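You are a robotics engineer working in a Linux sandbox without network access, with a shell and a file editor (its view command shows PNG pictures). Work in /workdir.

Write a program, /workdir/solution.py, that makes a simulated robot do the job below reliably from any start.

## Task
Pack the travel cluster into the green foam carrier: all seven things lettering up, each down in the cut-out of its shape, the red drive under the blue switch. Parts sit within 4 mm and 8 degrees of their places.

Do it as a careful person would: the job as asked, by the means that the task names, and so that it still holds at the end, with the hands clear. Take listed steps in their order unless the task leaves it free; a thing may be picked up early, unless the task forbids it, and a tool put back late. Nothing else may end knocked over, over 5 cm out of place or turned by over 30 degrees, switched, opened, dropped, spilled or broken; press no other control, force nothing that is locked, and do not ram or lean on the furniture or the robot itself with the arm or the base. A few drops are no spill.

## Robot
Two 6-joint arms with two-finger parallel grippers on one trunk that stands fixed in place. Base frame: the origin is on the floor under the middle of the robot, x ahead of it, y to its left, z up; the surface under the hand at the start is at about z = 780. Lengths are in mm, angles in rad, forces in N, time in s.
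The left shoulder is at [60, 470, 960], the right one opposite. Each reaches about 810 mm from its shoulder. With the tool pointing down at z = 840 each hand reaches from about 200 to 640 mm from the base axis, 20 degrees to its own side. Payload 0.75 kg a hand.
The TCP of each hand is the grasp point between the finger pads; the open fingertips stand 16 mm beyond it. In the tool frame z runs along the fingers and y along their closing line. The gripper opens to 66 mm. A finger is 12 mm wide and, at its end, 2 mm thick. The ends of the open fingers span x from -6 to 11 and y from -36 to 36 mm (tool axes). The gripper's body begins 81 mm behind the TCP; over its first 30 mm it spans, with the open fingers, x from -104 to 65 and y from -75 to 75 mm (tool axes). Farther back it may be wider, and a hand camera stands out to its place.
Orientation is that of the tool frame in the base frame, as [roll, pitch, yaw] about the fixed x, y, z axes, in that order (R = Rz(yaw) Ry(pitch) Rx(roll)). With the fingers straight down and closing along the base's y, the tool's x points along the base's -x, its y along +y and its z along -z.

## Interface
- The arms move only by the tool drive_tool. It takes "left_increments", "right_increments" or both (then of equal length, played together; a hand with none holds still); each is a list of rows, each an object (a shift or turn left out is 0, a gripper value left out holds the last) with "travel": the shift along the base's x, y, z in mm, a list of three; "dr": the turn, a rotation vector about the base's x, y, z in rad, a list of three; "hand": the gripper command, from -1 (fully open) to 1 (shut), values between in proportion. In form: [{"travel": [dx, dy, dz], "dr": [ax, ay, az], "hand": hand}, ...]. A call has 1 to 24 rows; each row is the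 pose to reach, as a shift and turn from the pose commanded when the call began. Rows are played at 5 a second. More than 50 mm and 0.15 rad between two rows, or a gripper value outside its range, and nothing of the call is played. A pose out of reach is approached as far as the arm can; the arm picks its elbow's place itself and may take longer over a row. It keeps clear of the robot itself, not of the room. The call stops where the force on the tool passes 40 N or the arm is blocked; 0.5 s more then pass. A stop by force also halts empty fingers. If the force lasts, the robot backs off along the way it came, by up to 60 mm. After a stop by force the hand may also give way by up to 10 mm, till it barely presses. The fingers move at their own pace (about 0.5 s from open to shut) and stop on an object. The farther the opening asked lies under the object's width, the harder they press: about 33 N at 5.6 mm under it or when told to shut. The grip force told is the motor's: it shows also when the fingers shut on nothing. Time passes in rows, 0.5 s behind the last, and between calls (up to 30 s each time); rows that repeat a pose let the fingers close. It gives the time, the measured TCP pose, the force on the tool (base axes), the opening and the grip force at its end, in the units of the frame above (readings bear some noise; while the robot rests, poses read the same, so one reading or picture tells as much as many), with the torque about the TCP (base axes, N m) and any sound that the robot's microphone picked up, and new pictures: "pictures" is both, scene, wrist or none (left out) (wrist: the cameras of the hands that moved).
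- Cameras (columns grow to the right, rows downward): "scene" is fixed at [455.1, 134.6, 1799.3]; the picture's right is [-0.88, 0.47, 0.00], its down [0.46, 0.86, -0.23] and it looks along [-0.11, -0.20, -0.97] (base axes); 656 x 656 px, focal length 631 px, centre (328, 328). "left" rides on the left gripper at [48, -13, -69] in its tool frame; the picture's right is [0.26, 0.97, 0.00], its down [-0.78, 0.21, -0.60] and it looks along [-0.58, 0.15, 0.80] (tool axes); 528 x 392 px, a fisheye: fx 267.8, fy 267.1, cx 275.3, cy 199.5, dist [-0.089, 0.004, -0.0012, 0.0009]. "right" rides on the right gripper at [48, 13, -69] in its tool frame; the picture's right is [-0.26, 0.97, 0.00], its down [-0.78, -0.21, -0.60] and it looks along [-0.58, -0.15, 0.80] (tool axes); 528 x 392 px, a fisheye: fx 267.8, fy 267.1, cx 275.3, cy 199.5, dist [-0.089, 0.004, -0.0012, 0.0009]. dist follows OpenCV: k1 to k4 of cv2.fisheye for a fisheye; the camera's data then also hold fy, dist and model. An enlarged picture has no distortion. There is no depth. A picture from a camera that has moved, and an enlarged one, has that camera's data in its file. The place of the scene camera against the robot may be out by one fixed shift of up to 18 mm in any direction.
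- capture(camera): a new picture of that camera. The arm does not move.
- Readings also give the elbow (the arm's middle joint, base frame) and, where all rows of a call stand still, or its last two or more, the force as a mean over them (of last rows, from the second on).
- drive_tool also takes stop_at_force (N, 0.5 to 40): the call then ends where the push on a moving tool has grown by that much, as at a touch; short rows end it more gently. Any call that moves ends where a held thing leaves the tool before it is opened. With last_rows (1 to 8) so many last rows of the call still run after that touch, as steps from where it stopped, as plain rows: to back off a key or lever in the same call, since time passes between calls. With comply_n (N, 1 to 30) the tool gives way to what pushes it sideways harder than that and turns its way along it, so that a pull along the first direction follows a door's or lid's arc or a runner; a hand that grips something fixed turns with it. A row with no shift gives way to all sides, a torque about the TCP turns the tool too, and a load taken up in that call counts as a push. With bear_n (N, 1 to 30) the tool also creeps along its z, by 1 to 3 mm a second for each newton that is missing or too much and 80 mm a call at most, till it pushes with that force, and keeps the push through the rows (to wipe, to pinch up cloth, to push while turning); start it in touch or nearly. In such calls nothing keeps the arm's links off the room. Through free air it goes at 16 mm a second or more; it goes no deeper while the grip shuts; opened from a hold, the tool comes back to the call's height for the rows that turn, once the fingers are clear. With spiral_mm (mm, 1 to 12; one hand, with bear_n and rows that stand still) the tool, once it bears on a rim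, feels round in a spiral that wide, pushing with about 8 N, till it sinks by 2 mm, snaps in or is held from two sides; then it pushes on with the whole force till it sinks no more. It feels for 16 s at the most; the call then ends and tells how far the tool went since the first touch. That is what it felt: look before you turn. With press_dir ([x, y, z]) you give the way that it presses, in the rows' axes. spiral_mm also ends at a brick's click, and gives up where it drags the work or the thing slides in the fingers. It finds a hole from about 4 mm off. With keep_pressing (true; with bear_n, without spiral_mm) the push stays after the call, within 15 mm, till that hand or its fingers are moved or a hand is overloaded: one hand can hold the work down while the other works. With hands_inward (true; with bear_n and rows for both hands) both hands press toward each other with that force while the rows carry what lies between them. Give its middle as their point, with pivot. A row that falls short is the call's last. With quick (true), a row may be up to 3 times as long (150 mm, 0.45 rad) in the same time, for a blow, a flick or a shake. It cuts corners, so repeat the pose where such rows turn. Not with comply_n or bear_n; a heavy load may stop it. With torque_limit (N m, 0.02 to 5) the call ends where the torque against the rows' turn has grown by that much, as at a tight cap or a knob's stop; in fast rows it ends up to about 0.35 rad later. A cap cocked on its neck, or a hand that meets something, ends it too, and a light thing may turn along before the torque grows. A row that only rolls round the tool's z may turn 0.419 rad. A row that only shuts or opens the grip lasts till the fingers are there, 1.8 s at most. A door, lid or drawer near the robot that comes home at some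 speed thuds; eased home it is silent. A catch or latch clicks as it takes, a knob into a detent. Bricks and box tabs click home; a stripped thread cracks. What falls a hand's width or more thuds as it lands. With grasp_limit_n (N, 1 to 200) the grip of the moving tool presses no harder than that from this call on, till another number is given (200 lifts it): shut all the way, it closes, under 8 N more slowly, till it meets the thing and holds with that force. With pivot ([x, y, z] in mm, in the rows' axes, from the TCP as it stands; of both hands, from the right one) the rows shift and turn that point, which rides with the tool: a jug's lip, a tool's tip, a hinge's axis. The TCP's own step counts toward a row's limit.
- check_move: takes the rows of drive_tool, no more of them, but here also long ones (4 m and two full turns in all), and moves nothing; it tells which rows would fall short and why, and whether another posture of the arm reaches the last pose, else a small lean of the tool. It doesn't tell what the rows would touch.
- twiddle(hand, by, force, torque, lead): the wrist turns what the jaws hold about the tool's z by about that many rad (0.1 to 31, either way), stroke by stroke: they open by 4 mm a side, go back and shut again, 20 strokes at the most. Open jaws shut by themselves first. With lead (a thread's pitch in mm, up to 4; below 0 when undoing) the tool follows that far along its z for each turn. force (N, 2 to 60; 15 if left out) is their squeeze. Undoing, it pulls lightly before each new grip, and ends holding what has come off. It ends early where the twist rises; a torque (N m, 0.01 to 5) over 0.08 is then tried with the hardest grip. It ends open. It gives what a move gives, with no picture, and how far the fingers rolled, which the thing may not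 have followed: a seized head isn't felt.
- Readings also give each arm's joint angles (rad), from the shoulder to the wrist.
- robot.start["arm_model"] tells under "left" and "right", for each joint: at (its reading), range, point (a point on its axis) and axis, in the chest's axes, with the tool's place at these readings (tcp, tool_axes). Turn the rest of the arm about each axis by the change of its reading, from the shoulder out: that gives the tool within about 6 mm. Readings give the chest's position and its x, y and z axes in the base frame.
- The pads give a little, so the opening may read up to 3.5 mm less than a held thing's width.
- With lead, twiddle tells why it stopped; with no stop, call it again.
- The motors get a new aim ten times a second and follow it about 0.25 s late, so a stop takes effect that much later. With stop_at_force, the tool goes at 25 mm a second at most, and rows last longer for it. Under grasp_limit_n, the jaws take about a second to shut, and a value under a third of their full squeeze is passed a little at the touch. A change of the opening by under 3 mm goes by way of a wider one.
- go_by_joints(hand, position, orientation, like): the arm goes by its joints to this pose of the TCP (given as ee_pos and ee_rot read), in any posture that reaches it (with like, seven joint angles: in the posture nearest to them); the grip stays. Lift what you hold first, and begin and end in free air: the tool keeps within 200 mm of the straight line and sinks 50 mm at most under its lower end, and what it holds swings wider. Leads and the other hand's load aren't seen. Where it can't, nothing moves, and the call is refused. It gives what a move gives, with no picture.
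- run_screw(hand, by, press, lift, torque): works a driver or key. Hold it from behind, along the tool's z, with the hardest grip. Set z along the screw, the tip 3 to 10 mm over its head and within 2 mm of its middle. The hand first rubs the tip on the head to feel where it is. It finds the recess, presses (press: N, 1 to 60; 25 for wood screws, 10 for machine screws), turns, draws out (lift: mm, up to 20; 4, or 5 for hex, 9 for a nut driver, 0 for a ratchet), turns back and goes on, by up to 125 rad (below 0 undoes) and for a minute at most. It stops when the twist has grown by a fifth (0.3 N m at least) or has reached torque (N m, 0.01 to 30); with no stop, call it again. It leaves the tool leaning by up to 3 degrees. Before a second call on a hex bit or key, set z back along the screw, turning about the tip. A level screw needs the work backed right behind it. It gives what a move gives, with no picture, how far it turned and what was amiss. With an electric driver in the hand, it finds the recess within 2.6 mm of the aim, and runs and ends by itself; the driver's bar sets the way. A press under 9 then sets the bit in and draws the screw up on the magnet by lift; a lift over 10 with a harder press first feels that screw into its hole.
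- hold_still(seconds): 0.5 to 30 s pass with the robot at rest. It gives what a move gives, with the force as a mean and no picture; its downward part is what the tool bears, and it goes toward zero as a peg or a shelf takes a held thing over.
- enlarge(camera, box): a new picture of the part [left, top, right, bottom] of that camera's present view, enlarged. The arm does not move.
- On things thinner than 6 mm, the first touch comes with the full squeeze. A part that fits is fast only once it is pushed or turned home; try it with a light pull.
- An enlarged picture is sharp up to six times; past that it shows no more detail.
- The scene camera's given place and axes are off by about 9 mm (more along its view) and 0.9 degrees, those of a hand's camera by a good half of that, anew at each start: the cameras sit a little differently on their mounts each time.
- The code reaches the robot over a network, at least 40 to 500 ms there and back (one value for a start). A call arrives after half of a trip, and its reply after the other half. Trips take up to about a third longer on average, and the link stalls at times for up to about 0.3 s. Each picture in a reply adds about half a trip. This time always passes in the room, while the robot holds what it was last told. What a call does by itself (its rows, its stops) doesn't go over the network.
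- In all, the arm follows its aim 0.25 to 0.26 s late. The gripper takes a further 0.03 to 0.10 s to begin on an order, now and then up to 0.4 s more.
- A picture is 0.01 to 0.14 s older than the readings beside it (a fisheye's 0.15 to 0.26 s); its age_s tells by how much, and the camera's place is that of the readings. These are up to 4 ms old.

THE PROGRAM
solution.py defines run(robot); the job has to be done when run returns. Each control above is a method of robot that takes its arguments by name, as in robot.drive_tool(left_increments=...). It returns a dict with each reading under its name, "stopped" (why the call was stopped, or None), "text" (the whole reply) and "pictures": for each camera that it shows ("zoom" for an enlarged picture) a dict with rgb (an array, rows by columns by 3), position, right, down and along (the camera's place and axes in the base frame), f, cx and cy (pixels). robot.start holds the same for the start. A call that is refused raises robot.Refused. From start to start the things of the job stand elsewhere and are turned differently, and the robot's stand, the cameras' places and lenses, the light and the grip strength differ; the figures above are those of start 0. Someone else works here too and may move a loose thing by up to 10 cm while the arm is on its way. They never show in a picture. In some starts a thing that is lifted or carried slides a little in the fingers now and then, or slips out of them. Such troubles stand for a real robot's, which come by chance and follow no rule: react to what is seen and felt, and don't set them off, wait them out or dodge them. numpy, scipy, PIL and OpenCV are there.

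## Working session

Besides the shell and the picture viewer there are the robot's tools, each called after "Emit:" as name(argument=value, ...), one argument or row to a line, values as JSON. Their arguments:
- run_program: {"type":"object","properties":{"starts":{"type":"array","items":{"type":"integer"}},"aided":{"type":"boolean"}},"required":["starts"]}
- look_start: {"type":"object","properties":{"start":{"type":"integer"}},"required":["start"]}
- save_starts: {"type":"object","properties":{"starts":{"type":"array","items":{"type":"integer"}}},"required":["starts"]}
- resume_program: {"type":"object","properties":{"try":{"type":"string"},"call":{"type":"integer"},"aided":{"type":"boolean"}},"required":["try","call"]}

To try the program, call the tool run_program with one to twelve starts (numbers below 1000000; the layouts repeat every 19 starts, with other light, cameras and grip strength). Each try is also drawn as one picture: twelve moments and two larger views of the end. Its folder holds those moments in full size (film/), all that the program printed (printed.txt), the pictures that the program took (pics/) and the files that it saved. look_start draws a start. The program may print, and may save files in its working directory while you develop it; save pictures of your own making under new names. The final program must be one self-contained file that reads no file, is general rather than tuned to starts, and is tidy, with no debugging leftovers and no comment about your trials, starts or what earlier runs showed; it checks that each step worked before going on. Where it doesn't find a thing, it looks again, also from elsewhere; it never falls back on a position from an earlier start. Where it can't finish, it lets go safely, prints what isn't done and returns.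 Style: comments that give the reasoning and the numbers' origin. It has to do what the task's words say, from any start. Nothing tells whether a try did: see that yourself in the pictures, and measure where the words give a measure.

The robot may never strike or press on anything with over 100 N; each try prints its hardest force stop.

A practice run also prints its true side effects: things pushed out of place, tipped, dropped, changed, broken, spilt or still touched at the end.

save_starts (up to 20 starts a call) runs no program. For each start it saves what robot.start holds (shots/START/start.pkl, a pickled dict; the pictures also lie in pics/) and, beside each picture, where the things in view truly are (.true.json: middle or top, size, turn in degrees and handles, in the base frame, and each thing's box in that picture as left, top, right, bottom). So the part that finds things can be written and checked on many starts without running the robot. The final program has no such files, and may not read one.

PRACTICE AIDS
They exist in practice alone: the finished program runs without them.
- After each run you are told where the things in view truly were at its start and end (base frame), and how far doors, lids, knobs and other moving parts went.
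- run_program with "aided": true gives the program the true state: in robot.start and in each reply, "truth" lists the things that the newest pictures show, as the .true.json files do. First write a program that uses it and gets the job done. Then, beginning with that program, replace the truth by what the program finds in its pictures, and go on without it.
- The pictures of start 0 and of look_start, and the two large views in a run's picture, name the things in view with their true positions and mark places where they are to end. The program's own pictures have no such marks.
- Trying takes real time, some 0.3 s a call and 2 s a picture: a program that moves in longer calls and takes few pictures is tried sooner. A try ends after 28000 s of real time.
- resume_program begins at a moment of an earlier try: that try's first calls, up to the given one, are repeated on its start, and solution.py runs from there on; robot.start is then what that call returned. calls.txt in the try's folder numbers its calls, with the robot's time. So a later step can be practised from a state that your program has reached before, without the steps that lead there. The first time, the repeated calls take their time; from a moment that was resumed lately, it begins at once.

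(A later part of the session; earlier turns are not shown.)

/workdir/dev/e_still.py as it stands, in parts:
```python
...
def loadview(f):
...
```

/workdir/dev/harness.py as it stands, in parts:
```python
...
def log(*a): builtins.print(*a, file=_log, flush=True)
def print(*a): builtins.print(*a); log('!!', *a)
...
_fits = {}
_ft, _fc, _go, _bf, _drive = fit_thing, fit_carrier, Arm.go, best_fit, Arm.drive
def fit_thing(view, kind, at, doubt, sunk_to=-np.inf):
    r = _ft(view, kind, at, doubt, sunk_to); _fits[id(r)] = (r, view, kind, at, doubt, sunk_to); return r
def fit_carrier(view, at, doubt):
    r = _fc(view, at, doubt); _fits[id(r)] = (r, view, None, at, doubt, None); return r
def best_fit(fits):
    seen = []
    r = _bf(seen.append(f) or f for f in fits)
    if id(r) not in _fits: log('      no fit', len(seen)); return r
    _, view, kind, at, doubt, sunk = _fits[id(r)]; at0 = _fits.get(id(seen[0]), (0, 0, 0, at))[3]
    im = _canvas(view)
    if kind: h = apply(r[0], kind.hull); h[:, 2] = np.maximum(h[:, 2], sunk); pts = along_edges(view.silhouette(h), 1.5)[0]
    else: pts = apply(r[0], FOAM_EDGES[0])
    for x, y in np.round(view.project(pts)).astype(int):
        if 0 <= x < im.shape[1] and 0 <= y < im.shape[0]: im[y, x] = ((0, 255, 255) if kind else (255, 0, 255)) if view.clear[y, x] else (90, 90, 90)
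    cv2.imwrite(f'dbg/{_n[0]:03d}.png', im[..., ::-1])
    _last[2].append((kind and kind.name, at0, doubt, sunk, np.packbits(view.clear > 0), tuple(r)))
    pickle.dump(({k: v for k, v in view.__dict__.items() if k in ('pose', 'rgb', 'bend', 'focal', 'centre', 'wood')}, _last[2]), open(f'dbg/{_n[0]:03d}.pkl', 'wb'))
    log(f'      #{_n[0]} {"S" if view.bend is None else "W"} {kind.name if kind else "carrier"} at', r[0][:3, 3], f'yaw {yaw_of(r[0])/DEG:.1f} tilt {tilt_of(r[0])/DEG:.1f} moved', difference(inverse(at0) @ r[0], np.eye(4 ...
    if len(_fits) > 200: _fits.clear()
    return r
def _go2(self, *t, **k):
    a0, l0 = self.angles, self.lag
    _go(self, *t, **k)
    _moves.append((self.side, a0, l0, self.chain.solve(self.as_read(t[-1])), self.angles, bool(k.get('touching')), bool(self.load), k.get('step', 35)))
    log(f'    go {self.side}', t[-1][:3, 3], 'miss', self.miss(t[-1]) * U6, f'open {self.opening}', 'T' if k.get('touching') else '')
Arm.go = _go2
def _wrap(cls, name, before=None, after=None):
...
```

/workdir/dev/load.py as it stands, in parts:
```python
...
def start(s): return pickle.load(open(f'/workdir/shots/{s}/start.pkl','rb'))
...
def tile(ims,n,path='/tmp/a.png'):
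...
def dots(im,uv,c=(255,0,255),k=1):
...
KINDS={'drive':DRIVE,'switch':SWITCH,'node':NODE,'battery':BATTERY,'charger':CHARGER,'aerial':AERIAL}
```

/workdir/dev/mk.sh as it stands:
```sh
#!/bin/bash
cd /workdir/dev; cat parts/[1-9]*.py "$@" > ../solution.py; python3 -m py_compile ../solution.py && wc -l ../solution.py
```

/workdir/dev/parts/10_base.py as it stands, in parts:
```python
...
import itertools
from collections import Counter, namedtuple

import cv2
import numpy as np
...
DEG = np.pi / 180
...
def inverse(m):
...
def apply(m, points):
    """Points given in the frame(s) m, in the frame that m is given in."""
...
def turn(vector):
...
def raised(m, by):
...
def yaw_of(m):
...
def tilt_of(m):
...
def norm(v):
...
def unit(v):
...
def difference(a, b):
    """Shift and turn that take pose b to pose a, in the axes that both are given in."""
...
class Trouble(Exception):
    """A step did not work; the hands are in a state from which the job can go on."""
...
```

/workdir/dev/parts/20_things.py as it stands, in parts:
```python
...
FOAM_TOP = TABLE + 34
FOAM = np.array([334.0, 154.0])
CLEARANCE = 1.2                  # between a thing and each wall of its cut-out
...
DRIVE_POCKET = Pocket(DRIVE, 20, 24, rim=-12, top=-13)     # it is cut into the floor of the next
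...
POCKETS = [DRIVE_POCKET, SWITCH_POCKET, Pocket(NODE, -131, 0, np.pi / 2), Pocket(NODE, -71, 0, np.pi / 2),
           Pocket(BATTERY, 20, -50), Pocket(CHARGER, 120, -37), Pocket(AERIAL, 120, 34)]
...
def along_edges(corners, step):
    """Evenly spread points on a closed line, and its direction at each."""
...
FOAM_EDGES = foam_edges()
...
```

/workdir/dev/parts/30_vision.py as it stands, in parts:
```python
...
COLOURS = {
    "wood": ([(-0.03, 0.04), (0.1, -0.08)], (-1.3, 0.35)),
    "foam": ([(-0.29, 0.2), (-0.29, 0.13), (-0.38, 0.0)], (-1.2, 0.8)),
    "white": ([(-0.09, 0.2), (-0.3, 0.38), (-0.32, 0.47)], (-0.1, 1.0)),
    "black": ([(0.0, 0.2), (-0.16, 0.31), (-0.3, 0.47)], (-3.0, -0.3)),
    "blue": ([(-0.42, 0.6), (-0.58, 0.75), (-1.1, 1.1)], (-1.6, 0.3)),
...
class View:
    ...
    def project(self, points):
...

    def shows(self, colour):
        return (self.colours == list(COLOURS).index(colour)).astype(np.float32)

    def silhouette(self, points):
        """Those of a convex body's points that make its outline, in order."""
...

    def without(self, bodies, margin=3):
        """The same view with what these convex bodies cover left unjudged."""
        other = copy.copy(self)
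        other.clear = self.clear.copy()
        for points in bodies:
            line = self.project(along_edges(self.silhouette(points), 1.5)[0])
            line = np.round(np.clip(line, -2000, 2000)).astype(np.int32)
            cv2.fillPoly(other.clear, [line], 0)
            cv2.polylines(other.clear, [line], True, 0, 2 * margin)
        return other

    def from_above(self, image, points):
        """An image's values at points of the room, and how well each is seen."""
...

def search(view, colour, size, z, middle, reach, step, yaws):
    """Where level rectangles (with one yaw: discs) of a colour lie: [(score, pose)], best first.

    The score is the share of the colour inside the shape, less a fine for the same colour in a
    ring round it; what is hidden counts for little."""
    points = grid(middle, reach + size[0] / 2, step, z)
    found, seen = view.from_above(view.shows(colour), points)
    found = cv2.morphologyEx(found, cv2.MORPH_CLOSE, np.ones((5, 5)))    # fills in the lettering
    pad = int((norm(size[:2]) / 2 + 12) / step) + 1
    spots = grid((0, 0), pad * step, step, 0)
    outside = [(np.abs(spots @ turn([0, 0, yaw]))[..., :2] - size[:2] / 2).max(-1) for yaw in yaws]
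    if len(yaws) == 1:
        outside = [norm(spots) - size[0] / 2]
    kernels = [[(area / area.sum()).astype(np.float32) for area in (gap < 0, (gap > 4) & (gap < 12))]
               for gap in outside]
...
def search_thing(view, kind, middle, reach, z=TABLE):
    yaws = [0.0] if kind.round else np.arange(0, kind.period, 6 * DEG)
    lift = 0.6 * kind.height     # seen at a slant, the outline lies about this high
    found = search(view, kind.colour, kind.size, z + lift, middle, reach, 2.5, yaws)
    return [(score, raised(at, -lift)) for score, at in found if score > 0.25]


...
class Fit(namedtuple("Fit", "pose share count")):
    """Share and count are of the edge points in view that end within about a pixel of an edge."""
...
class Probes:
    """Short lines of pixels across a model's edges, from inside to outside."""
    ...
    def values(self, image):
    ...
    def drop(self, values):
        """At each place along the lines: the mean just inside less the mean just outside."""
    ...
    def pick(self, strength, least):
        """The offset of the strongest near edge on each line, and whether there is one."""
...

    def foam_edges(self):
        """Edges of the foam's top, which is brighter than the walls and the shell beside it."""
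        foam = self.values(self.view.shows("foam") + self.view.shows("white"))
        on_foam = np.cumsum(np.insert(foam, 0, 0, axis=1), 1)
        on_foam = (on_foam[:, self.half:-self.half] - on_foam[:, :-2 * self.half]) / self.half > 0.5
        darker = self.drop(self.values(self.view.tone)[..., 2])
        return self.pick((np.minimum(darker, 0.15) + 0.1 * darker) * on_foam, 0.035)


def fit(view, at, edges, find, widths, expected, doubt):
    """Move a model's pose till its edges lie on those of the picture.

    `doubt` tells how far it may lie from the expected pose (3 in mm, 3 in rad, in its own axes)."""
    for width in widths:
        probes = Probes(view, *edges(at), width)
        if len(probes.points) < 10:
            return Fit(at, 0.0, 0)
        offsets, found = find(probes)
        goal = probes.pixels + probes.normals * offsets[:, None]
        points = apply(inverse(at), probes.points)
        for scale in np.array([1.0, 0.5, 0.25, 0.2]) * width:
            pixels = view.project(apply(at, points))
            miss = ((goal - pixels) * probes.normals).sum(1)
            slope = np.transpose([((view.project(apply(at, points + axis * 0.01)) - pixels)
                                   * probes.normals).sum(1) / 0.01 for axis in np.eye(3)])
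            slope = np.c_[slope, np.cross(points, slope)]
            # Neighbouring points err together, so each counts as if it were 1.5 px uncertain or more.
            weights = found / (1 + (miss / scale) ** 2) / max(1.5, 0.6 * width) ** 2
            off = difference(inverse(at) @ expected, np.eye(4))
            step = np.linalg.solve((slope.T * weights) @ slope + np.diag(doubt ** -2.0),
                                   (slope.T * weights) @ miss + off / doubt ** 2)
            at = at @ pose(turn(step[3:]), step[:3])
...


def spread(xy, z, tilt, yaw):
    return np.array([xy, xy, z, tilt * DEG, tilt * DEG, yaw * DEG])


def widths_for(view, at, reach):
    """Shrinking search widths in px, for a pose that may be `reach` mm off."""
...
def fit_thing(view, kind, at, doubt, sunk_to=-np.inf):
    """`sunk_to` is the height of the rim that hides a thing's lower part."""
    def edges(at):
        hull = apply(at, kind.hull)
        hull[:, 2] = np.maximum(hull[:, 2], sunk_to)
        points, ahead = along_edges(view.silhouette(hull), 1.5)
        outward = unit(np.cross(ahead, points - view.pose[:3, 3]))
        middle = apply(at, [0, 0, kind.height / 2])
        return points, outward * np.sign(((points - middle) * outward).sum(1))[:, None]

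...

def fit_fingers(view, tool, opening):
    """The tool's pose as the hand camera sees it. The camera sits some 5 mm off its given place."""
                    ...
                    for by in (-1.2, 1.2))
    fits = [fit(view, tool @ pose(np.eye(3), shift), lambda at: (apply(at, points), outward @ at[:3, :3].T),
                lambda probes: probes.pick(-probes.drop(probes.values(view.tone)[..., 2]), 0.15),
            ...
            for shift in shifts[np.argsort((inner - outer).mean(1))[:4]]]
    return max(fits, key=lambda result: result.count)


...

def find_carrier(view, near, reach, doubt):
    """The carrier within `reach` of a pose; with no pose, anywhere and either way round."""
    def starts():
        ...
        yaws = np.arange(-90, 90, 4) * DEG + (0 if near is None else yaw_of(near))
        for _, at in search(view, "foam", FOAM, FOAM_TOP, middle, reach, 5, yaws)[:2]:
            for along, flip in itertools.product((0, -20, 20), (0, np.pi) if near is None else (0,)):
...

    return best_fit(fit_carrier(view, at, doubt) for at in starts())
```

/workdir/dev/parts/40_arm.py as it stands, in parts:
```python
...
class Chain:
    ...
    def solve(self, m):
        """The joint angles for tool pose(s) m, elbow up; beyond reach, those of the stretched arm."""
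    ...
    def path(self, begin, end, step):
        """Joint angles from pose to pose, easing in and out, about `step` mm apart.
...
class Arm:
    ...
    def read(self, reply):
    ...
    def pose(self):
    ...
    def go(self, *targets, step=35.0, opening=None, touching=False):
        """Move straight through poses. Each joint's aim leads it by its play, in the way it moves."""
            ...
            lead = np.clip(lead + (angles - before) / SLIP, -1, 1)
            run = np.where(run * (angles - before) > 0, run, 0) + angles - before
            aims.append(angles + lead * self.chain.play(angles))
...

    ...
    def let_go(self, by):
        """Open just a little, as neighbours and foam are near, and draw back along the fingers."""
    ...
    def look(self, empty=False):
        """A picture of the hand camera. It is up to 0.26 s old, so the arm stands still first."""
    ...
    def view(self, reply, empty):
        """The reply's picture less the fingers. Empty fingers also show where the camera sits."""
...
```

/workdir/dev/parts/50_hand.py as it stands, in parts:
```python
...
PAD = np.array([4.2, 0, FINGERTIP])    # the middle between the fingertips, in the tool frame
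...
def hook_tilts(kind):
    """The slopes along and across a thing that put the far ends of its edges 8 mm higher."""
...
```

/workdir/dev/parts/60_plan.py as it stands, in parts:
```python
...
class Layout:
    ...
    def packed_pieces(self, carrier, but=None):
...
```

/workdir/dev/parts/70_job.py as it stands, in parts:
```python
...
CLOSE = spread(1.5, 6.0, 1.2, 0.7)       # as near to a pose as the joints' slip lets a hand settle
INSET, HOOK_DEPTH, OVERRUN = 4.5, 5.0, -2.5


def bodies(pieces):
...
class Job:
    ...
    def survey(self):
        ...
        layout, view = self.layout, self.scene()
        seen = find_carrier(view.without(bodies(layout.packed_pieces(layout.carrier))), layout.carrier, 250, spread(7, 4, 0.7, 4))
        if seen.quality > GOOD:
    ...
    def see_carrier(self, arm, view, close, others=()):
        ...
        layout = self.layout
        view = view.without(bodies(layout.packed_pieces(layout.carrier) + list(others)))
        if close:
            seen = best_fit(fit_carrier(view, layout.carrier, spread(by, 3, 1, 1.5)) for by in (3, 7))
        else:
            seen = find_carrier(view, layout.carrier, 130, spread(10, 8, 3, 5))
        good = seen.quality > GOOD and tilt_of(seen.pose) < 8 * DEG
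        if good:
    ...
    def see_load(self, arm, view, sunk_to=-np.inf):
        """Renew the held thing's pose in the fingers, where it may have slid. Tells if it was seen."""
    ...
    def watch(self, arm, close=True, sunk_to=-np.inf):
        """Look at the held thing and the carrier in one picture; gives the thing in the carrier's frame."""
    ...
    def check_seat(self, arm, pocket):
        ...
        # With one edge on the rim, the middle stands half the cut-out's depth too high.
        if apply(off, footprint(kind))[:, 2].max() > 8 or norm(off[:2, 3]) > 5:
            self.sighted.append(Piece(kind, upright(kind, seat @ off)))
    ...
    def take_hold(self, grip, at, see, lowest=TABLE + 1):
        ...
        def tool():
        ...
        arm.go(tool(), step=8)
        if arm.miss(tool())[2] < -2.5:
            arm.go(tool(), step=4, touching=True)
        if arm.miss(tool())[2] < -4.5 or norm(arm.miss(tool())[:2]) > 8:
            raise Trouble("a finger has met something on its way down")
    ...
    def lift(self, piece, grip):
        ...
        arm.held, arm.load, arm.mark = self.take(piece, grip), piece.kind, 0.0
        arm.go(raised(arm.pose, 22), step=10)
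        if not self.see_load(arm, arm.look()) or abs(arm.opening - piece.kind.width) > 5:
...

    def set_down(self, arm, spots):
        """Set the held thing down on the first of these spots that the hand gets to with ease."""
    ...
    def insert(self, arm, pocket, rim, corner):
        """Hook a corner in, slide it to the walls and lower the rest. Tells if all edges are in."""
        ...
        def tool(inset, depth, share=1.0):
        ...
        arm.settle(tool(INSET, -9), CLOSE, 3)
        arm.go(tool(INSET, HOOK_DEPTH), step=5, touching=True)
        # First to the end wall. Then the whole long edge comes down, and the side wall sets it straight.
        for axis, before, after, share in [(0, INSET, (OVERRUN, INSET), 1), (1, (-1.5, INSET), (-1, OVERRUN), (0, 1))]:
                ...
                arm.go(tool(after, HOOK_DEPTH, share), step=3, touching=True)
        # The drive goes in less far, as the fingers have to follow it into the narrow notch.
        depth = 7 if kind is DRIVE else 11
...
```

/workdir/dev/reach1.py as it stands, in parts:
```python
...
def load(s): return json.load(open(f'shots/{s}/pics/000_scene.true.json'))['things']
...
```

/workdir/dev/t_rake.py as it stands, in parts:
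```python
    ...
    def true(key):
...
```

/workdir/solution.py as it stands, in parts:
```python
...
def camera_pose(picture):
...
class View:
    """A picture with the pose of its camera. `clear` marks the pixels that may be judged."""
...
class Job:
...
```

```bash
cd /workdir; awk '/== pack yellow aerial from \[ 616/,/inserted False/' runs/017_start39/log.txt | cut -c1-150 | tail -30; awk '/== pack white node from \[ 317/,/== pack black/' runs/017_start40/log.txt | cut -c1-150 | grep -v " S " ; grep -n "button" -r dev/*.py dev/*.md 2>/dev/null | head -3; python3 -c "
import json,glob
for f in glob.glob('shots/0/pics/*.true.json'):
    for t in json.load(open(f))['things']:
        if 'batt' in t['name'] or 'button' in t['name']: print(t)"
```

```text
  -- insert corner [0 1]
    go right [516.3 -74.9 889.4] miss [-3.9 -4.5 -9.8 -1.2 -2.9 -0.8] open 47.0 
      #98 W carrier at [390.4 -56.7 815.1] yaw -15.5 tilt 2.2 moved [-8.6  3.9  1.1  0.3  2.2  1.7] q 0.94 117 n1
   rel [ -5.4  -9.5  62.3 -17.1  -0.2  -1. ] gap [26.2 11.8] depth -54.9 held [5.9 0.3 7.5] err [ 2.2 -1.2  1.3] 3.2
    go right [512.5 -66.6 856.4] miss [ 0.7  4.  13.2  0.6 -1.1  0.2] open 47.0 
      #99 W carrier at [392.6 -58.8 814.6] yaw -15.0 tilt 0.3 moved [-0.6 -0.9  0.6  0.2  0.2  0.5] q 0.98 116 n1
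   rel [ -3.9  -1.8   3.5 -17.1   0.7  -0.5] gap [26.2  4.1] depth 3.8 held [5.9 0.3 7.5] err [ 1.9 -1.1  1.3] 3.0
    go right [511.9 -66.5 856.4] miss [ 2.5  1.   5.6  0.7 -0.4 -0.5] open 47.0 
    go right [511.9 -66.5 856.4] miss [ 1.5  0.2  2.6  0.4 -0.3 -0.2] open 47.0 
    go right [511.9 -66.5 842.4] miss [ 0.4 -0.5 -5.  -0.3  0.3 -0.2] open 47.0 T
      #100 W carrier at [391.4 -58.6 813.3] yaw -14.8 tilt 0.2 moved [-1.3 -0.1 -0.7 -0.   0.2  0.2] q 0.99 109 n1
   rel [ -0.5  -2.4   8.1 -18.4  -0.2  -0. ] gap [26.2  4.9] depth -0.2 held [5.9 0.3 7.5] err [ 1.7 -1.2  1.3] 4.0
    go right [510.7 -65.9 842.4] miss [-0.9  0.8 -5.3 -0.3  0.4  0.4] open 47.0 T
    go right [503.7 -66.8 842.4] miss [-0.3 -0.3 -4.3 -0.4  0.3  0. ] open 47.0 T
      #101 W carrier at [392.  -58.2 815.2] yaw -14.8 tilt 0.2 moved [ 0.4  0.5  1.2  0.2 -0.   0. ] q 0.98 115 n1
   rel [  0.    5.    6.7 -18.3  -0.3  -0.2] gap [26.2 -2.5] depth 1.2 held [5.9 0.3 7.5] err [ 1.7 -1.1  1.3] 2.7
    go right [511.2 -65.5 842.4] miss [ 0.5  0.2 -3.6 -0.3  0.2  0.3] open 47.0 T
    go right [504.3 -66.4 842.4] miss [-0.5 -0.2 -4.1 -0.3  0.6  0. ] open 47.0 T
      #102 W carrier at [391.8 -58.  813.3] yaw -14.8 tilt 0.0 moved [-0.2  0.3 -0.7  0.  -0.   0. ] q 1.00 110 n1
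   rel [  0.9   4.5   7.7 -18.7  -0.3   0. ] gap [26.2 -2. ] depth 0.3 held [5.9 0.3 7.5] err [ 1.7 -1.1  1.3] 3.4
    go right [511.1 -65.2 842.4] miss [ 1.1  1.7 -0.9 -0.2  0.   0.4] open 47.0 T
    go right [504.1 -66.1 842.4] miss [-1.4 -1.2 -4.9 -0.4  0.6 -0.1] open 47.0 T
    go right [515.1 -64.6 830.1] miss [-0.8 -0.4 -7.3 -0.7  0.2  0.9] open 46.9 T
      #103 W carrier at [393.1 -60.9 810.8] yaw -15.6 tilt 1.3 moved [ 1.9 -2.4 -3.2 -0.9 -1.  -0.8] q 0.94 137 n1
   rel [ 5.1  2.3 -2.2  0.3 -1.8 -0. ] gap [26.2 -1.1] depth 2.0 held [5.9 0.3 7.5] err [ 3.  -1.1  1.3] 5.0
    go right [515.9 -68.8 830.1] miss [-0.6 -4.4 -8.4 -1.3  0.1  1. ] open 46.9 T
      #104 W carrier at [393.4 -60.8 814.1] yaw -15.6 tilt 0.4 moved [ 0.7 -0.2  0.1 -0.3  0.3  0. ] q 0.99 140 n1
   rel [ 5.   1.5 -1.9 -0.7 -1.4 -1. ] gap [26.2 -0.3] depth 2.1 held [5.9 0.3 7.5] err [ 2.9 -1.5  1.3] 5.7
    go right [516.7 -69.1 830.1] miss [ 0.6 -4.6 -9.1 -1.1  0.5  1. ] open 46.9 T
  -- inserted False
== pack white node from [ 317.3 -135.   779.8] right lean -20 t=103
    go right [ 287.4 -123.6  877.6] miss [ 2.6  5.5  4.1  1.1 -1.8 -0.2] open 54.0 
      #17 W white node at [ 314.6 -129.   776.3] yaw 158.7 tilt 1.0 moved [ 4.7 -4.6 -3.5  0.9 -0.4 -0.4] q 1.00 149 n1
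    go right [ 300.6 -123.2  828.1] miss [-0.6 -1.3  0.   0.  -0.2 -0.3] open 54.0 
      #18 W white node at [ 315.5 -128.3  777.7] yaw 158.7 tilt 1.8 moved [-0.4 -0.6  1.3  1.7 -0.7 -0. ] q 1.00 149 n1
    go right [ 310.  -125.5  805. ] miss [0.2 1.4 0.4 0.2 0.1 0. ] open 54.0 
    go right [ 310.  -126.8  826.6] miss [ 1.   2.   2.8  0.  -0.2  0.2] open 38.1 
      #19 W white node at [ 313.7 -130.9  788.2] yaw 158.3 tilt 2.2 moved [ 0.8  1.4 -8.8  0.4 -2.  -0.2] q 0.98 119 n1
  -- insert corner [-1 -1]
!! the right arm was stopped: stopped in row 9 (right hand): the held thing left the tool; the commanded pose is now the measured one
    go right [ 291.7 -125.4  937.5] miss [-0.   1.9  2.9  0.4  0.3 -0.2] open 8.1 
    go right [ 224.1 -517.  1115.9] miss [-1.4 -1.8 -5.1  1.4 -0.8  0.5] open 65.8 
  survey carrier [453.7 107.4] 1.8 [('drive', 351.0, -252.0, 779.0, 91), ('switch', 476.0, 325.0, 779.0, 15), ('node', 310.0, -144.0, 780.0, 145), ('b
== pack black charger from [454.  -50.8 779.9] left lean -26 t=141
{'name': 'orange battery', 'centre': [467.0, -384.0, 792.0], 'size': [97.0, 24.0, 24.0], 'yaw': -35.0, 'tilt': 0, 'foot_top_z': [780.0, 804.0], 'box': [140, 200, 201, 225]}
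{'name': 'orange battery', 'centre': [467.0, -384.0, 792.0], 'size': [97.0, 24.0, 24.0], 'yaw': -35.0, 'tilt': 0, 'foot_top_z': [780.0, 804.0], 'box': [119, 191, 138, 221]}
{'name': 'orange battery', 'centre': [467.0, -384.0, 792.0], 'size': [97.0, 24.0, 24.0], 'yaw': -35.0, 'tilt': 0, 'foot_top_z': [780.0, 804.0]}
```

```bash
cd /workdir; python3 - <<'EOF'
import re,cv2,numpy as np,pickle,sys
sys.path.insert(0,'dev')
ims=[]
for run in ['016_start6','017_start38','017_start39','017_start40','017_start41']:
    L=[re.match(r'\s+#(\d+) W orange',l) for l in open(f'runs/{run}/log.txt')]
    L=[int(m[1]) for m in L if m]
    for n in L[:2]:
        d,f=pickle.load(open(f'runs/{run}/dbg/{n:03d}.pkl','rb'))
        ims.append(cv2.resize(d['rgb'][20:300,150:400,::-1],None,fx=1.5,fy=1.5,interpolation=cv2.INTER_CUBIC))
cv2.imwrite('/tmp/a.png',np.vstack([np.hstack(ims[0::2]),np.hstack(ims[1::2])]))
EOF
```

```text
(no output)
```

View /tmp/a.png

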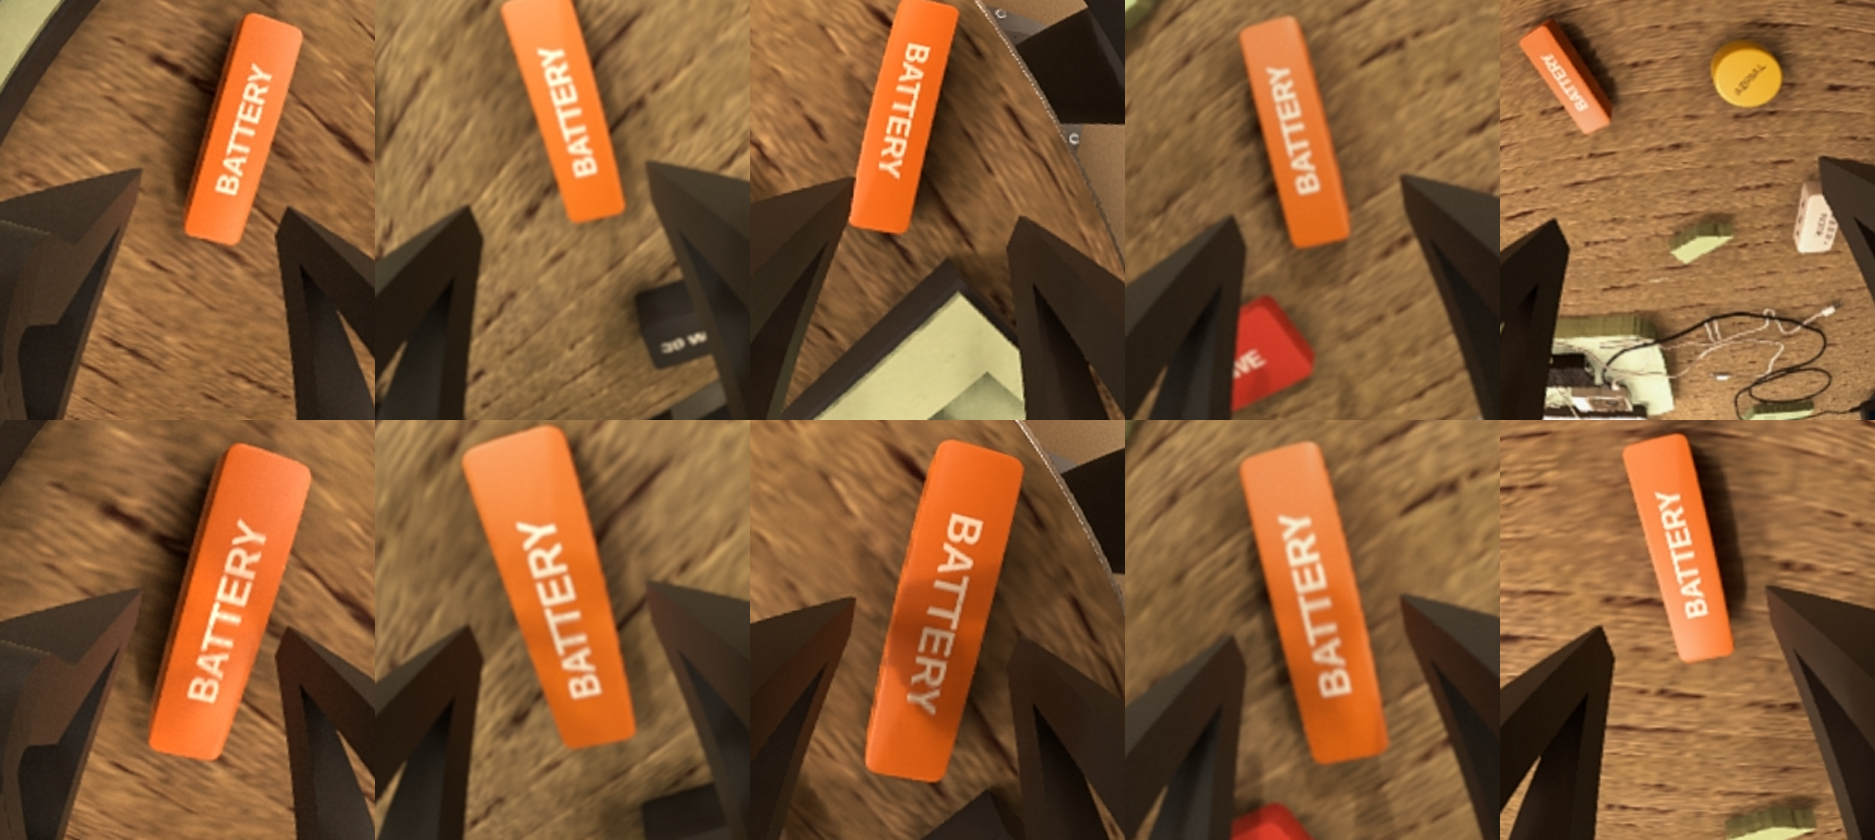

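```bash
cd /workdir/dev; cat > ed.py <<'EOF'
def sub(f,a,b,n=1):
    s=open(f).read(); assert s.count(a)>=1,(f,a); open(f,'w').write(s.replace(a,b) if n==0 else s.replace(a,b,n))
def cut(f,a,b,new):
    s=open(f).read(); i=s.index(a); j=s.index(b,i); open(f,'w').write(s[:i]+new+s[j:])
B,T,V,A,H,P,J=['parts/'+n+'.py' for n in ('10_base','20_things','30_vision','40_arm','50_hand','60_plan','70_job')]
EOF
python3 - <<'EOF'
from ed import *
sub(A,"run = np.where(run * (angles - before) > 0, run, 0) + angles - before","run = np.where(np.sign(run) * (angles - before) > -1e-4, run, 0) + angles - before")
sub(V,'''    def without(self, bodies, margin=3):''','''    def outline(self, points, sunk_to=-np.inf):
        """Points along a convex body's outline above a height, and at each the way off the body."""
        corners = self.silhouette(np.c_[points[:, :2], np.maximum(points[:, 2], sunk_to)])
        line, ahead = along_edges(corners, 1.5)
        outward = unit(np.cross(ahead, line - self.pose[:3, 3]))
        return line, outward * np.sign(((line - corners.mean(0)) * outward).sum(1))[:, None]

    def beside(self, points, outline):
        """Which points show at least 5 px outside an outline."""
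        return (unit(points - self.pose[:3, 3]) @ outline[1].T).max(1) > 5 / self.focal[0]

    def without(self, bodies, margin=3):''')
sub(V,"line = self.project(along_edges(self.silhouette(points), 1.5)[0])","line = self.project(self.outline(points)[0])")
cut(V,"def fit(view, at","def spread(",'''def fit(view, at, edges, widths, expected, doubt):
    """Move a model's pose till its edges lie on those of the picture.

    edges(at) gives sets of (points, outward, how to find them, their play in mm). `doubt` tells
    how far the model may lie from the expected pose (3 in mm, 3 in rad, in its own axes)."""
    for width in widths:
        sets = []
        for points, outward, find, play in edges(at):
            probes = Probes(view, points, outward, width) if len(points) else None
            if probes and len(probes.points):
                offsets, found = find(probes)
                sets.append((probes.points, probes.pixels + probes.normals * offsets[:, None], probes.normals,
                             found, play * view.focal[0] / norm(probes.points - view.pose[:3, 3])))
        if sum(len(one[0]) for one in sets) < 10:
            return Fit(at, 0.0, 0)
        points, goal, normals, found, play = (np.concatenate(part) for part in zip(*sets))
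        points = apply(inverse(at), points)
        for scale in np.array([1.0, 0.5, 0.25, 0.2]) * width:
            pixels = view.project(apply(at, points))
            miss = ((goal - pixels) * normals).sum(1)
            slope = np.transpose([((view.project(apply(at, points + axis * 0.01)) - pixels) * normals).sum(1)
                                  for axis in np.eye(3)]) / 0.01
            slope = np.c_[slope, np.cross(points, slope)]
            # Neighbouring points err together, so each counts as if it were 1.5 px uncertain or more.
            weights = found / (1 + (miss / (scale + play)) ** 2) / (max(1.5, 0.6 * width) + 2 * play) ** 2
            off = difference(inverse(at) @ expected, np.eye(4))
            step = np.linalg.solve((slope.T * weights) @ slope + np.diag(doubt ** -2.0),
                                   (slope.T * weights) @ miss + off / doubt ** 2)
            at = at @ pose(turn(step[3:]), step[:3])
    good = found & (np.abs(miss) < 1.2 + play)
    return Fit(at, good.mean(), good.sum())


''')
cut(V,"def fit_thing(","def fit_fingers(",'''def fit_thing(view, kind, at, doubt, sunk_to=-np.inf):
    """`sunk_to` is the height of the rim that hides a thing's lower part."""
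    def edges(at):
        yield *view.outline(apply(at, kind.hull), sunk_to), partial(Probes.colour_edges, colour=kind.colour), 0

    return fit(view, at, edges, widths_for(view, at, 1.5 * doubt[0]), at, doubt)


def fit_carrier(view, at, doubt, packed=()):
    """Packed things hide the edges of their cut-outs, so their own outlines stand in for those."""
    packed = [pocket for pocket in packed if pocket is not DRIVE_POCKET]

    def edges(at):
        things = [view.outline(apply(at @ pocket.floor, pocket.kind.hull), at[2, 3]) for pocket in packed]
        foam = apply(at, FOAM_EDGES[0]), FOAM_EDGES[1] @ at[:3, :3].T
        for pocket, own in zip([None, *packed], [foam, *things]):
            points, outward = (part[::2 if pocket else 1] for part in own)
            free = np.all([view.beside(points, other) for other in things if other is not own]
                          + [np.ones(len(points))], 0)
            find = partial(Probes.colour_edges, colour=pocket.kind.colour) if pocket else Probes.foam_edges
            yield points[free], outward[free], find, CLEARANCE if pocket else 0

    return fit(view, at, edges, widths_for(view, at, 1.5 * doubt[0]), at, doubt)


''')
cut(V,"    fits = [fit(view, tool @ pose","    return max(fits",'''
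    def edges(at):
        yield apply(at, points), outward @ at[:3, :3].T, Probes.dark_edges, 0

    fits = [fit(view, tool @ pose(np.eye(3), shift), edges, (5, 3, 2), tool, spread(7, 7, 0.5, 0.5))
            for shift in shifts[np.argsort((inner - outer).mean(1))[:4]]]
''')
sub(V,'''    def foam_edges(self):''','''    def dark_edges(self):
        return self.pick(-self.drop(self.values(self.view.tone)[..., 2]), 0.15)

    def foam_edges(self):''')
sub(V,"def find_carrier(view, near, reach, doubt):","def find_carrier(view, near, reach, doubt, packed=()):")
sub(V,'''        for _, at in search(view, "foam", FOAM, FOAM_TOP, middle, reach, 5, yaws)[:2]:''','''        for _, at in search(view, ["foam"] + [pocket.kind.colour for pocket in packed],
                            FOAM, FOAM_TOP, middle, reach, 5, yaws)[:2]:''')
sub(V,"fit_carrier(view, at, doubt) for at in starts()","fit_carrier(view, at, doubt, packed) for at in starts()")
sub(V,"def search(view, colour, size,","def search(view, colours, size,")
sub(V,"view.from_above(view.shows(colour), points)","view.from_above(view.shows(*colours), points)")
sub(V,"search(view, kind.colour, kind.size","search(view, [kind.colour], kind.size")
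sub(V,'''    def shows(self, colour):
        return (self.colours == list(COLOURS).index(colour)).astype(np.float32)''','''    def shows(self, *colours):
        return np.float32([colour in colours for colour in COLOURS])[self.colours]''')
sub(V,'''self.view.shows("foam") + self.view.shows("white")''','''self.view.shows("foam", "white")''')
sub(B,"from collections import Counter, namedtuple\n","from collections import Counter, namedtuple\nfrom functools import partial\n")

sub(J,"find_carrier(view.without(bodies(layout.packed_pieces(layout.carrier))), layout.carrier, 250, spread(7, 4, 0.7, 4))","find_carrier(view, layout.carrier, 250, spread(7, 4, 0.7, 4), layout.packed)")
sub(J,'''        view = view.without(bodies(layout.packed_pieces(layout.carrier) + list(others)))
''','''        view = view.without(bodies(others))
''')
sub(J,"fit_carrier(view, layout.carrier, spread(by, 3, 1, 1.5)) for","fit_carrier(view, layout.carrier, spread(by, 3, 1, 1.5), layout.packed) for")
sub(J,"find_carrier(view, layout.carrier, 130, spread(10, 8, 3, 5))","find_carrier(view, layout.carrier, 130, spread(10, 8, 3, 5), layout.packed)")
sub(J,"norm(off[:2, 3]) > 5:","norm(off[:2, 3]) > 12:")
sub(J,'''        if arm.miss(tool())[2] < -2.5:
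            arm.go(tool(), step=4, touching=True)
''','''        if abs(arm.miss(tool())[2]) > 2.5:
            arm.go(tool(), step=4, touching=arm.miss(tool())[2] < 0)
''')
cut(J,"        arm.go(raised(arm.pose, 22), step=10)","    def set_down",'''        lay = arm.pose @ arm.held
        arm.go(raised(arm.pose, 22), step=10)
        seen = self.see_load(arm, arm.look())
        bite = piece.kind.height - apply(inverse(arm.held), PAD)[2]
        if not seen or bite < 4.5 or abs(arm.opening - piece.kind.width) > 5:
            lowest = [apply(at, piece.kind.hull)[:, 2].min() for at in (lay, arm.pose @ arm.held)]
            arm.go(raised(arm.pose, lowest[0] - lowest[1] - 2), step=6, touching=True)
            arm.let_go(10)
            raise Trouble(f"the {piece.kind.name} doesn't sit well in the fingers")

''')
cut(J,"        arm.go(tool(INSET, HOOK_DEPTH), step=5, touching=True)\n","        # The drive goes in less far",'''        depth = HOOK_DEPTH
        for insets, share in STAGES[:1] + STAGES[3:] if kind.round else STAGES:
            at_wall = (np.array(insets) < 0) & (corner != 0)
            for _ in range(3):
                arm.go(tool(insets, depth, share), step=4, touching=True)
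                low = apply(inverse(rim) @ self.watch(arm, sunk_to=height), np.r_[corner * half, 0])
                gaps = half + CLEARANCE - corner * low[:2]
                if low[2] > -2 and gaps.min() < -1:     # it is up on the rim
                    return False
                if low[2] > -3.5:     # the shoulder's friction holds it high
                    depth = min(depth + 2, 10)
                if low[2] < -2.5 and (gaps < 1.5 + HOOK_DEPTH * hook_tilts(kind) / 2)[at_wall].all():
                    break
''')
sub(J,"INSET, HOOK_DEPTH, OVERRUN = 4.5, 5.0, -2.5\n",'''INSET, HOOK_DEPTH, OVERRUN = 4.5, 5.5, -2.5
# The way into a cut-out, as the low corner's insets from the end wall and the side wall, and the
# shares of the two tilts: corner in, to the end wall, long edge down, to the side wall.
STAGES = [((INSET, INSET), (1, 1)), ((OVERRUN, INSET), (1, 1)), ((-1.5, INSET), (0, 1)), ((-1, OVERRUN), (0, 1))]
''')
f='harness.py'
sub(f,'''def fit_carrier(view, at, doubt):
    r = _fc(view, at, doubt); _fits[id(r)] = (r, view, None, at, doubt, None); return r''','''def fit_carrier(view, at, doubt, packed=()):
    r = _fc(view, at, doubt, packed); _fits[id(r)] = (r, view, None, at, doubt, [POCKETS.index(p) for p in packed]); return r''')
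sub(f,"    else: pts = apply(r[0], FOAM_EDGES[0])","    else: pts = np.vstack([apply(r[0], FOAM_EDGES[0])] + [view.outline(apply(r[0] @ POCKETS[i].floor, POCKETS[i].kind.hull), r[0][2, 3])[0] for i in sunk if i])")
EOF
cat > e_cfit.py <<'EOF'
import sys
from load import *
from e_still import loadview
run=sys.argv[1]; packed=[POCKETS[int(c)] for c in sys.argv[2]]; ims=[]
for n in sys.argv[3:]:
    v,fits=loadview(f'{run}/dbg/{int(n):03d}.pkl')
    th=[f for f in fits if f[0]]; c=[f for f in fits if not f[0]][0]
    if th:
        v.clear=np.unpackbits(th[0][4])[:v.clear.size].reshape(v.clear.shape).astype(np.float32)
        if v.bend is not None: v=v.without([apply(th[0][-1][0],[k for k in KINDS.values() if k.name==th[0][0]][0].hull)])
    for by in (3,7,10):
        t=time.time(); r=fit_carrier(v,c[1],spread(by,3,1,1.5),packed); print(n,by,r.pose[:3,3],yaw_of(r.pose)/DEG,tilt_of(r.pose)/DEG,r[1:],'old',c[-1][0][:3,3],'%.2fs'%(time.time()-t))
    im=v.rgb.copy(); dots(im,v.project(apply(r.pose,FOAM_EDGES[0])))
    for p in packed: dots(im,v.project(v.outline(apply(r.pose@p.floor,p.kind.hull),r.pose[2,3])[0]),(0,255,255))
    ims.append(im)
tile(ims,len(ims))
EOF
./mk.sh harness.py; python3 e_cfit.py ../runs/017_start41 123456 102;  python3 e_cfit.py ../runs/017_start41 23456 101; python3 e_cfit.py ../runs/017_start40 23456 107; python3 --version
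```

```text
1699 ../solution.py
102 3 [391.26 -48.54 815.97] -76.43432657501033 0.7899208779977562 (np.float64(0.9967637540453075), np.int64(308)) old [391.33 -48.69 816.16] 0.04s
102 7 [391.21 -48.61 815.8 ] -76.45155701106044 0.7870695429476097 (np.float64(0.9967637540453075), np.int64(308)) old [391.33 -48.69 816.16] 0.06s
102 10 [391.21 -48.61 815.8 ] -76.45274040887904 0.7845846298805877 (np.float64(0.9967637540453075), np.int64(308)) old [391.33 -48.69 816.16] 0.07s
101 3 [395.9  -48.86 814.01] -74.61389596329158 0.6822895120297825 (np.float64(0.9931192660550459), np.int64(433)) old [393.99 -42.07 814.24] 0.10s
101 7 [396.   -49.18 814.01] -74.60066390469228 0.6422333523319422 (np.float64(0.9954128440366973), np.int64(434)) old [393.99 -42.07 814.24] 0.15s
101 10 [396.01 -49.19 814.01] -74.60059372439312 0.64269522014194 (np.float64(0.9954128440366973), np.int64(434)) old [393.99 -42.07 814.24] 0.17s
107 3 [437.8   81.56 814.19] -0.08497433190727945 0.30780707393735385 (np.float64(0.9924433249370277), np.int64(394)) old [429.97  81.43 814.69] 0.09s
107 7 [437.77  81.57 814.18] -0.0854112661146245 0.31702421783527185 (np.float64(0.9924812030075187), np.int64(396)) old [429.97  81.43 814.69] 0.13s
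107 10 [437.78  81.57 814.18] -0.08341026694497364 0.32087922741840985 (np.float64(0.9924812030075187), np.int64(396)) old [429.97  81.43 814.69] 0.16s
Python 3.13.15
```

```bash
cd /workdir/dev; python3 - <<'EOF'
from ed import *
sub(V,'''search(view, ["foam"] + [pocket.kind.colour for pocket in packed],
                            FOAM, FOAM_TOP, middle, reach, 5, yaws)[:2]:''','''search(view, "foam", FOAM, FOAM_TOP, middle, reach, 5, yaws)[:2]:''')
sub(V,"def search(view, colours, size,","def search(view, colour, size,")
sub(V,"view.from_above(view.shows(*colours), points)","view.from_above(view.shows(colour), points)")
sub(V,"search(view, [kind.colour], kind.size","search(view, kind.colour, kind.size")
EOF
./mk.sh harness.py; python3 -c "
from load import *
class R: start=start(0)
j=Job(R); print([a.mount_share for a in j.arms])
p=R.start['pictures']['scene']; v=View(p,camera_pose(p)); print(find_carrier(v,None,350,spread(7,15,.7,4)))
"; python3 -m pyflakes ../solution.py 2>&1 | head
```

```text
1698 ../solution.py
[np.float64(0.9775280898876404), np.float64(0.9887640449438202)]
Fit(pose=array([[  1.  ,   0.03,  -0.01, 488.79],
       [ -0.03,   1.  ,  -0.  , 116.28],
       [  0.01,   0.  ,   1.  , 819.17],
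       [  0.  ,   0.  ,   0.  ,   1.  ]]), share=np.float64(0.8355481727574751), count=np.int64(503))
python3.13: No module named pyflakes
```

Emit:
run_program(
  starts=[42,43,44,45,46,47,48,49,50,51,52,53],
)

```text
start 42: the simulator could not run this start; take another

start 43: the simulator could not run this start; take another

start 44: the program did not end by itself; ended at 161 s after 91 calls; force stops 0; side effects: tv node0 is still touched; picture: runs/018_start44/film.png
truly, at the start (base frame, mm): green foam carrier middle [440.0, 234.0, 797.0], turned -179.0 degrees; red pocket drive middle [308.0, 65.0, 788.0], turned -118.0 degrees; blue pocket switch middle [443.0, 395.0, 791.0], turned -131.0 degrees; white slim node middle [294.0, 404.0, 791.0], turned 122.0 degrees; white slim node middle [350.0, -45.0, 791.0], turned 108.0 degrees; orange battery middle [466.0, 69.0, 792.0], turned 25.0 degrees; black charger middle [447.0, -223.0, 794.0], turned 35.0 degrees; yellow puck aerial middle [313.0, -362.0, 791.0], turned 43.0 degrees; foam wedge middle [556.0, -263.0, 789.0], turned -90.0 degrees; router lead usb plug middle [715.0, -90.0, 784.0], turned 37.0 degrees; thin foam sliver middle [620.0, -316.0, 781.0], turned -90.0 degrees
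truly, at the end (base frame, mm): green foam carrier middle [440.0, 234.0, 797.0], turned -179.0 degrees; blue pocket switch middle [422.0, 209.0, 813.0], turned -178.0 degrees; white slim node middle [512.0, 237.0, 815.0], turned 92.0 degrees; white slim node middle [350.0, -45.0, 791.0], turned 108.0 degrees; orange battery middle [466.0, 69.0, 792.0], turned 25.0 degrees; black charger middle [447.0, -223.0, 794.0], turned 35.0 degrees; yellow puck aerial middle [313.0, -362.0, 791.0], turned 43.0 degrees; power bank middle [825.0, 130.0, 788.0], turned -90.0 degrees; router lead usb plug middle [715.0, -90.0, 784.0], turned 37.0 degrees
truly, parts that move: charge level button slides from 0 (shut) to 1 (open) mm: -0 at the start, -0 to -0 on the way, -0 at the end

start 45: the simulator could not run this start; take another

start 46: the simulator could not run this start; take another

start 47: the simulator could not run this start; take another

start 48: the program ran to its end; ended at 614 s after 257 calls; force stops 0; side effects: none; picture: runs/018_start48/film.png
truly, at the start (base frame, mm): green foam carrier middle [376.0, 142.0, 797.0], turned -89.0 degrees; red pocket drive middle [327.0, -323.0, 788.0], turned -176.0 degrees; blue pocket switch middle [464.0, 399.0, 791.0], turned 130.0 degrees; white slim node middle [295.0, 397.0, 791.0], turned -159.0 degrees; white slim node middle [534.0, -39.0, 791.0], turned 55.0 degrees; orange battery middle [449.0, -175.0, 792.0], turned -160.0 degrees; black charger middle [453.0, -333.0, 794.0], turned -163.0 degrees; yellow puck aerial middle [335.0, -152.0, 791.0], turned 143.0 degrees; foam wedge middle [556.0, -213.0, 789.0], turned -90.0 degrees
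truly, at the end (base frame, mm): green foam carrier middle [353.0, 123.0, 797.0], turned -92.0 degrees; blue pocket switch middle [378.0, 103.0, 813.0], turned 88.0 degrees; white slim node middle [356.0, 195.0, 814.0], turned 178.0 degrees; white slim node middle [357.0, 255.0, 814.0], turned -2.0 degrees; orange battery middle [302.0, 104.0, 813.0], turned -92.0 degrees; black charger middle [311.0, 4.0, 811.0], turned -3.0 degrees; yellow puck aerial middle [382.0, 1.0, 813.0], turned 133.0 degrees
truly, parts that move: charge level button slides from 0 (shut) to 1 (open) mm: -0 at the start, -0 to -0 on the way, -0 at the end
All seven things are packed.

start 49: the simulator could not run this start; take another

start 50: the simulator could not run this start; take another

start 51: the simulator could not run this start; take another

start 52: the simulator could not run this start; take another

start 53: the simulator could not run this start; take another
```

```bash
cd /workdir; ls runs | tail -14; for d in runs/018_*; do echo $d $(ls $d | tr '\n' ' '); done; tail -5 runs/018_start44/log.txt | cut -c1-200; tail -3 runs/018_start44/calls.txt | cut -c1-300; cat runs/018_start44/printed.txt; free -m; df -h /workdir /tmp | cat; du -sh runs runs/018_start48; cat /sys/fs/cgroup/memory.max /sys/fs/cgroup/memory.events 2>/dev/null; ps aux --sort=-rss | head -5
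```

```text
017_start40
017_start41
018_start42
018_start43
018_start44
018_start45
018_start46
018_start47
018_start48
018_start49
018_start50
018_start51
018_start52
018_start53
runs/018_start42 clutter.pkl dbg log.txt moves.pkl pics printed.txt solution.py
runs/018_start43 clutter.pkl dbg log.txt moves.pkl pics printed.txt solution.py
runs/018_start44 calls.txt clutter.pkl dbg film film.png log.txt moves.pkl pics printed.txt solution.py
runs/018_start45 clutter.pkl dbg log.txt moves.pkl pics printed.txt solution.py
runs/018_start46 clutter.pkl dbg log.txt moves.pkl pics printed.txt solution.py
runs/018_start47 clutter.pkl dbg log.txt moves.pkl pics printed.txt solution.py
runs/018_start48 calls.txt clutter.pkl dbg film film.png log.txt moves.pkl pics printed.txt solution.py
runs/018_start49 clutter.pkl dbg log.txt moves.pkl pics printed.txt solution.py
runs/018_start50 clutter.pkl dbg log.txt moves.pkl pics printed.txt solution.py
runs/018_start51 clutter.pkl dbg log.txt moves.pkl pics printed.txt solution.py
runs/018_start52 clutter.pkl dbg log.txt moves.pkl pics printed.txt solution.py
runs/018_start53 clutter.pkl dbg log.txt moves.pkl pics printed.txt solution.py
   rel [ 0.9  4.8 -2.9 11.8 -0.1 -0.5] gap [0.5 6.1] depth 6.8 held [ 5.5 -0.   5.2] err [-5.  -0.3  6.3] 1.5
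    go left [522.5 242.4 839.1] miss [ 3.8  1.6  3.3 -0.4 -1.   0.1] open 37.0 T
      #37 W carrier at [442.1 235.5 814. ] yaw -179.8 tilt 0.1 moved [-0.4 -0.7 -0.  -0.1 -0.1  0.2] q 1.00 373 n1
   rel [-0.3  0.3 -4.6 13.1 -0.5 -0.3] gap [1.6 1.7] depth 8.6 held [ 5.5 -0.   5.2] err [-5.  -0.3  6.3] 1.6
    go left [515.3 243.4 830.3] miss [ 1.1  4.1 -3.  -0.2  0.   0.7] open 37.0 T
89 155.7 s drive_tool
90 159.8 s drive_tool
91 160.6 s drive_tool
               total        used        free      shared  buff/cache   available
Mem:            3984         350        2881          13         977        3634
Swap:              0           0           0
Filesystem      Size  Used Avail Use% Mounted on
/dev/vda        252G  3.5G   78G   5% /
/dev/vda        252G  3.5G   78G   5% /
2.0G	runs
USER       PID %CPU %MEM    VSZ   RSS TTY      STAT START   TIME COMMAND
root         1  0.4  0.3  65628 13544 ?        S<Ll 15:23   1:05 /process_api --firecracker-init --addr 0.0.0.0:2024 --max-ws-buffer-size 32768 --block-local-connections --log-vsock-port 5002 --control-vsock-port 5001 --listen-vsock-port 2024 --tcp-readiness-only --auth-required
agent    14917  0.0  0.1   7112  4236 ?        R    19:14   0:00 ps aux --sort=-rss
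agent    14865  0.0  0.0   6100  3276 ?        S    19:14   0:00 bash /dev/fd/3
```

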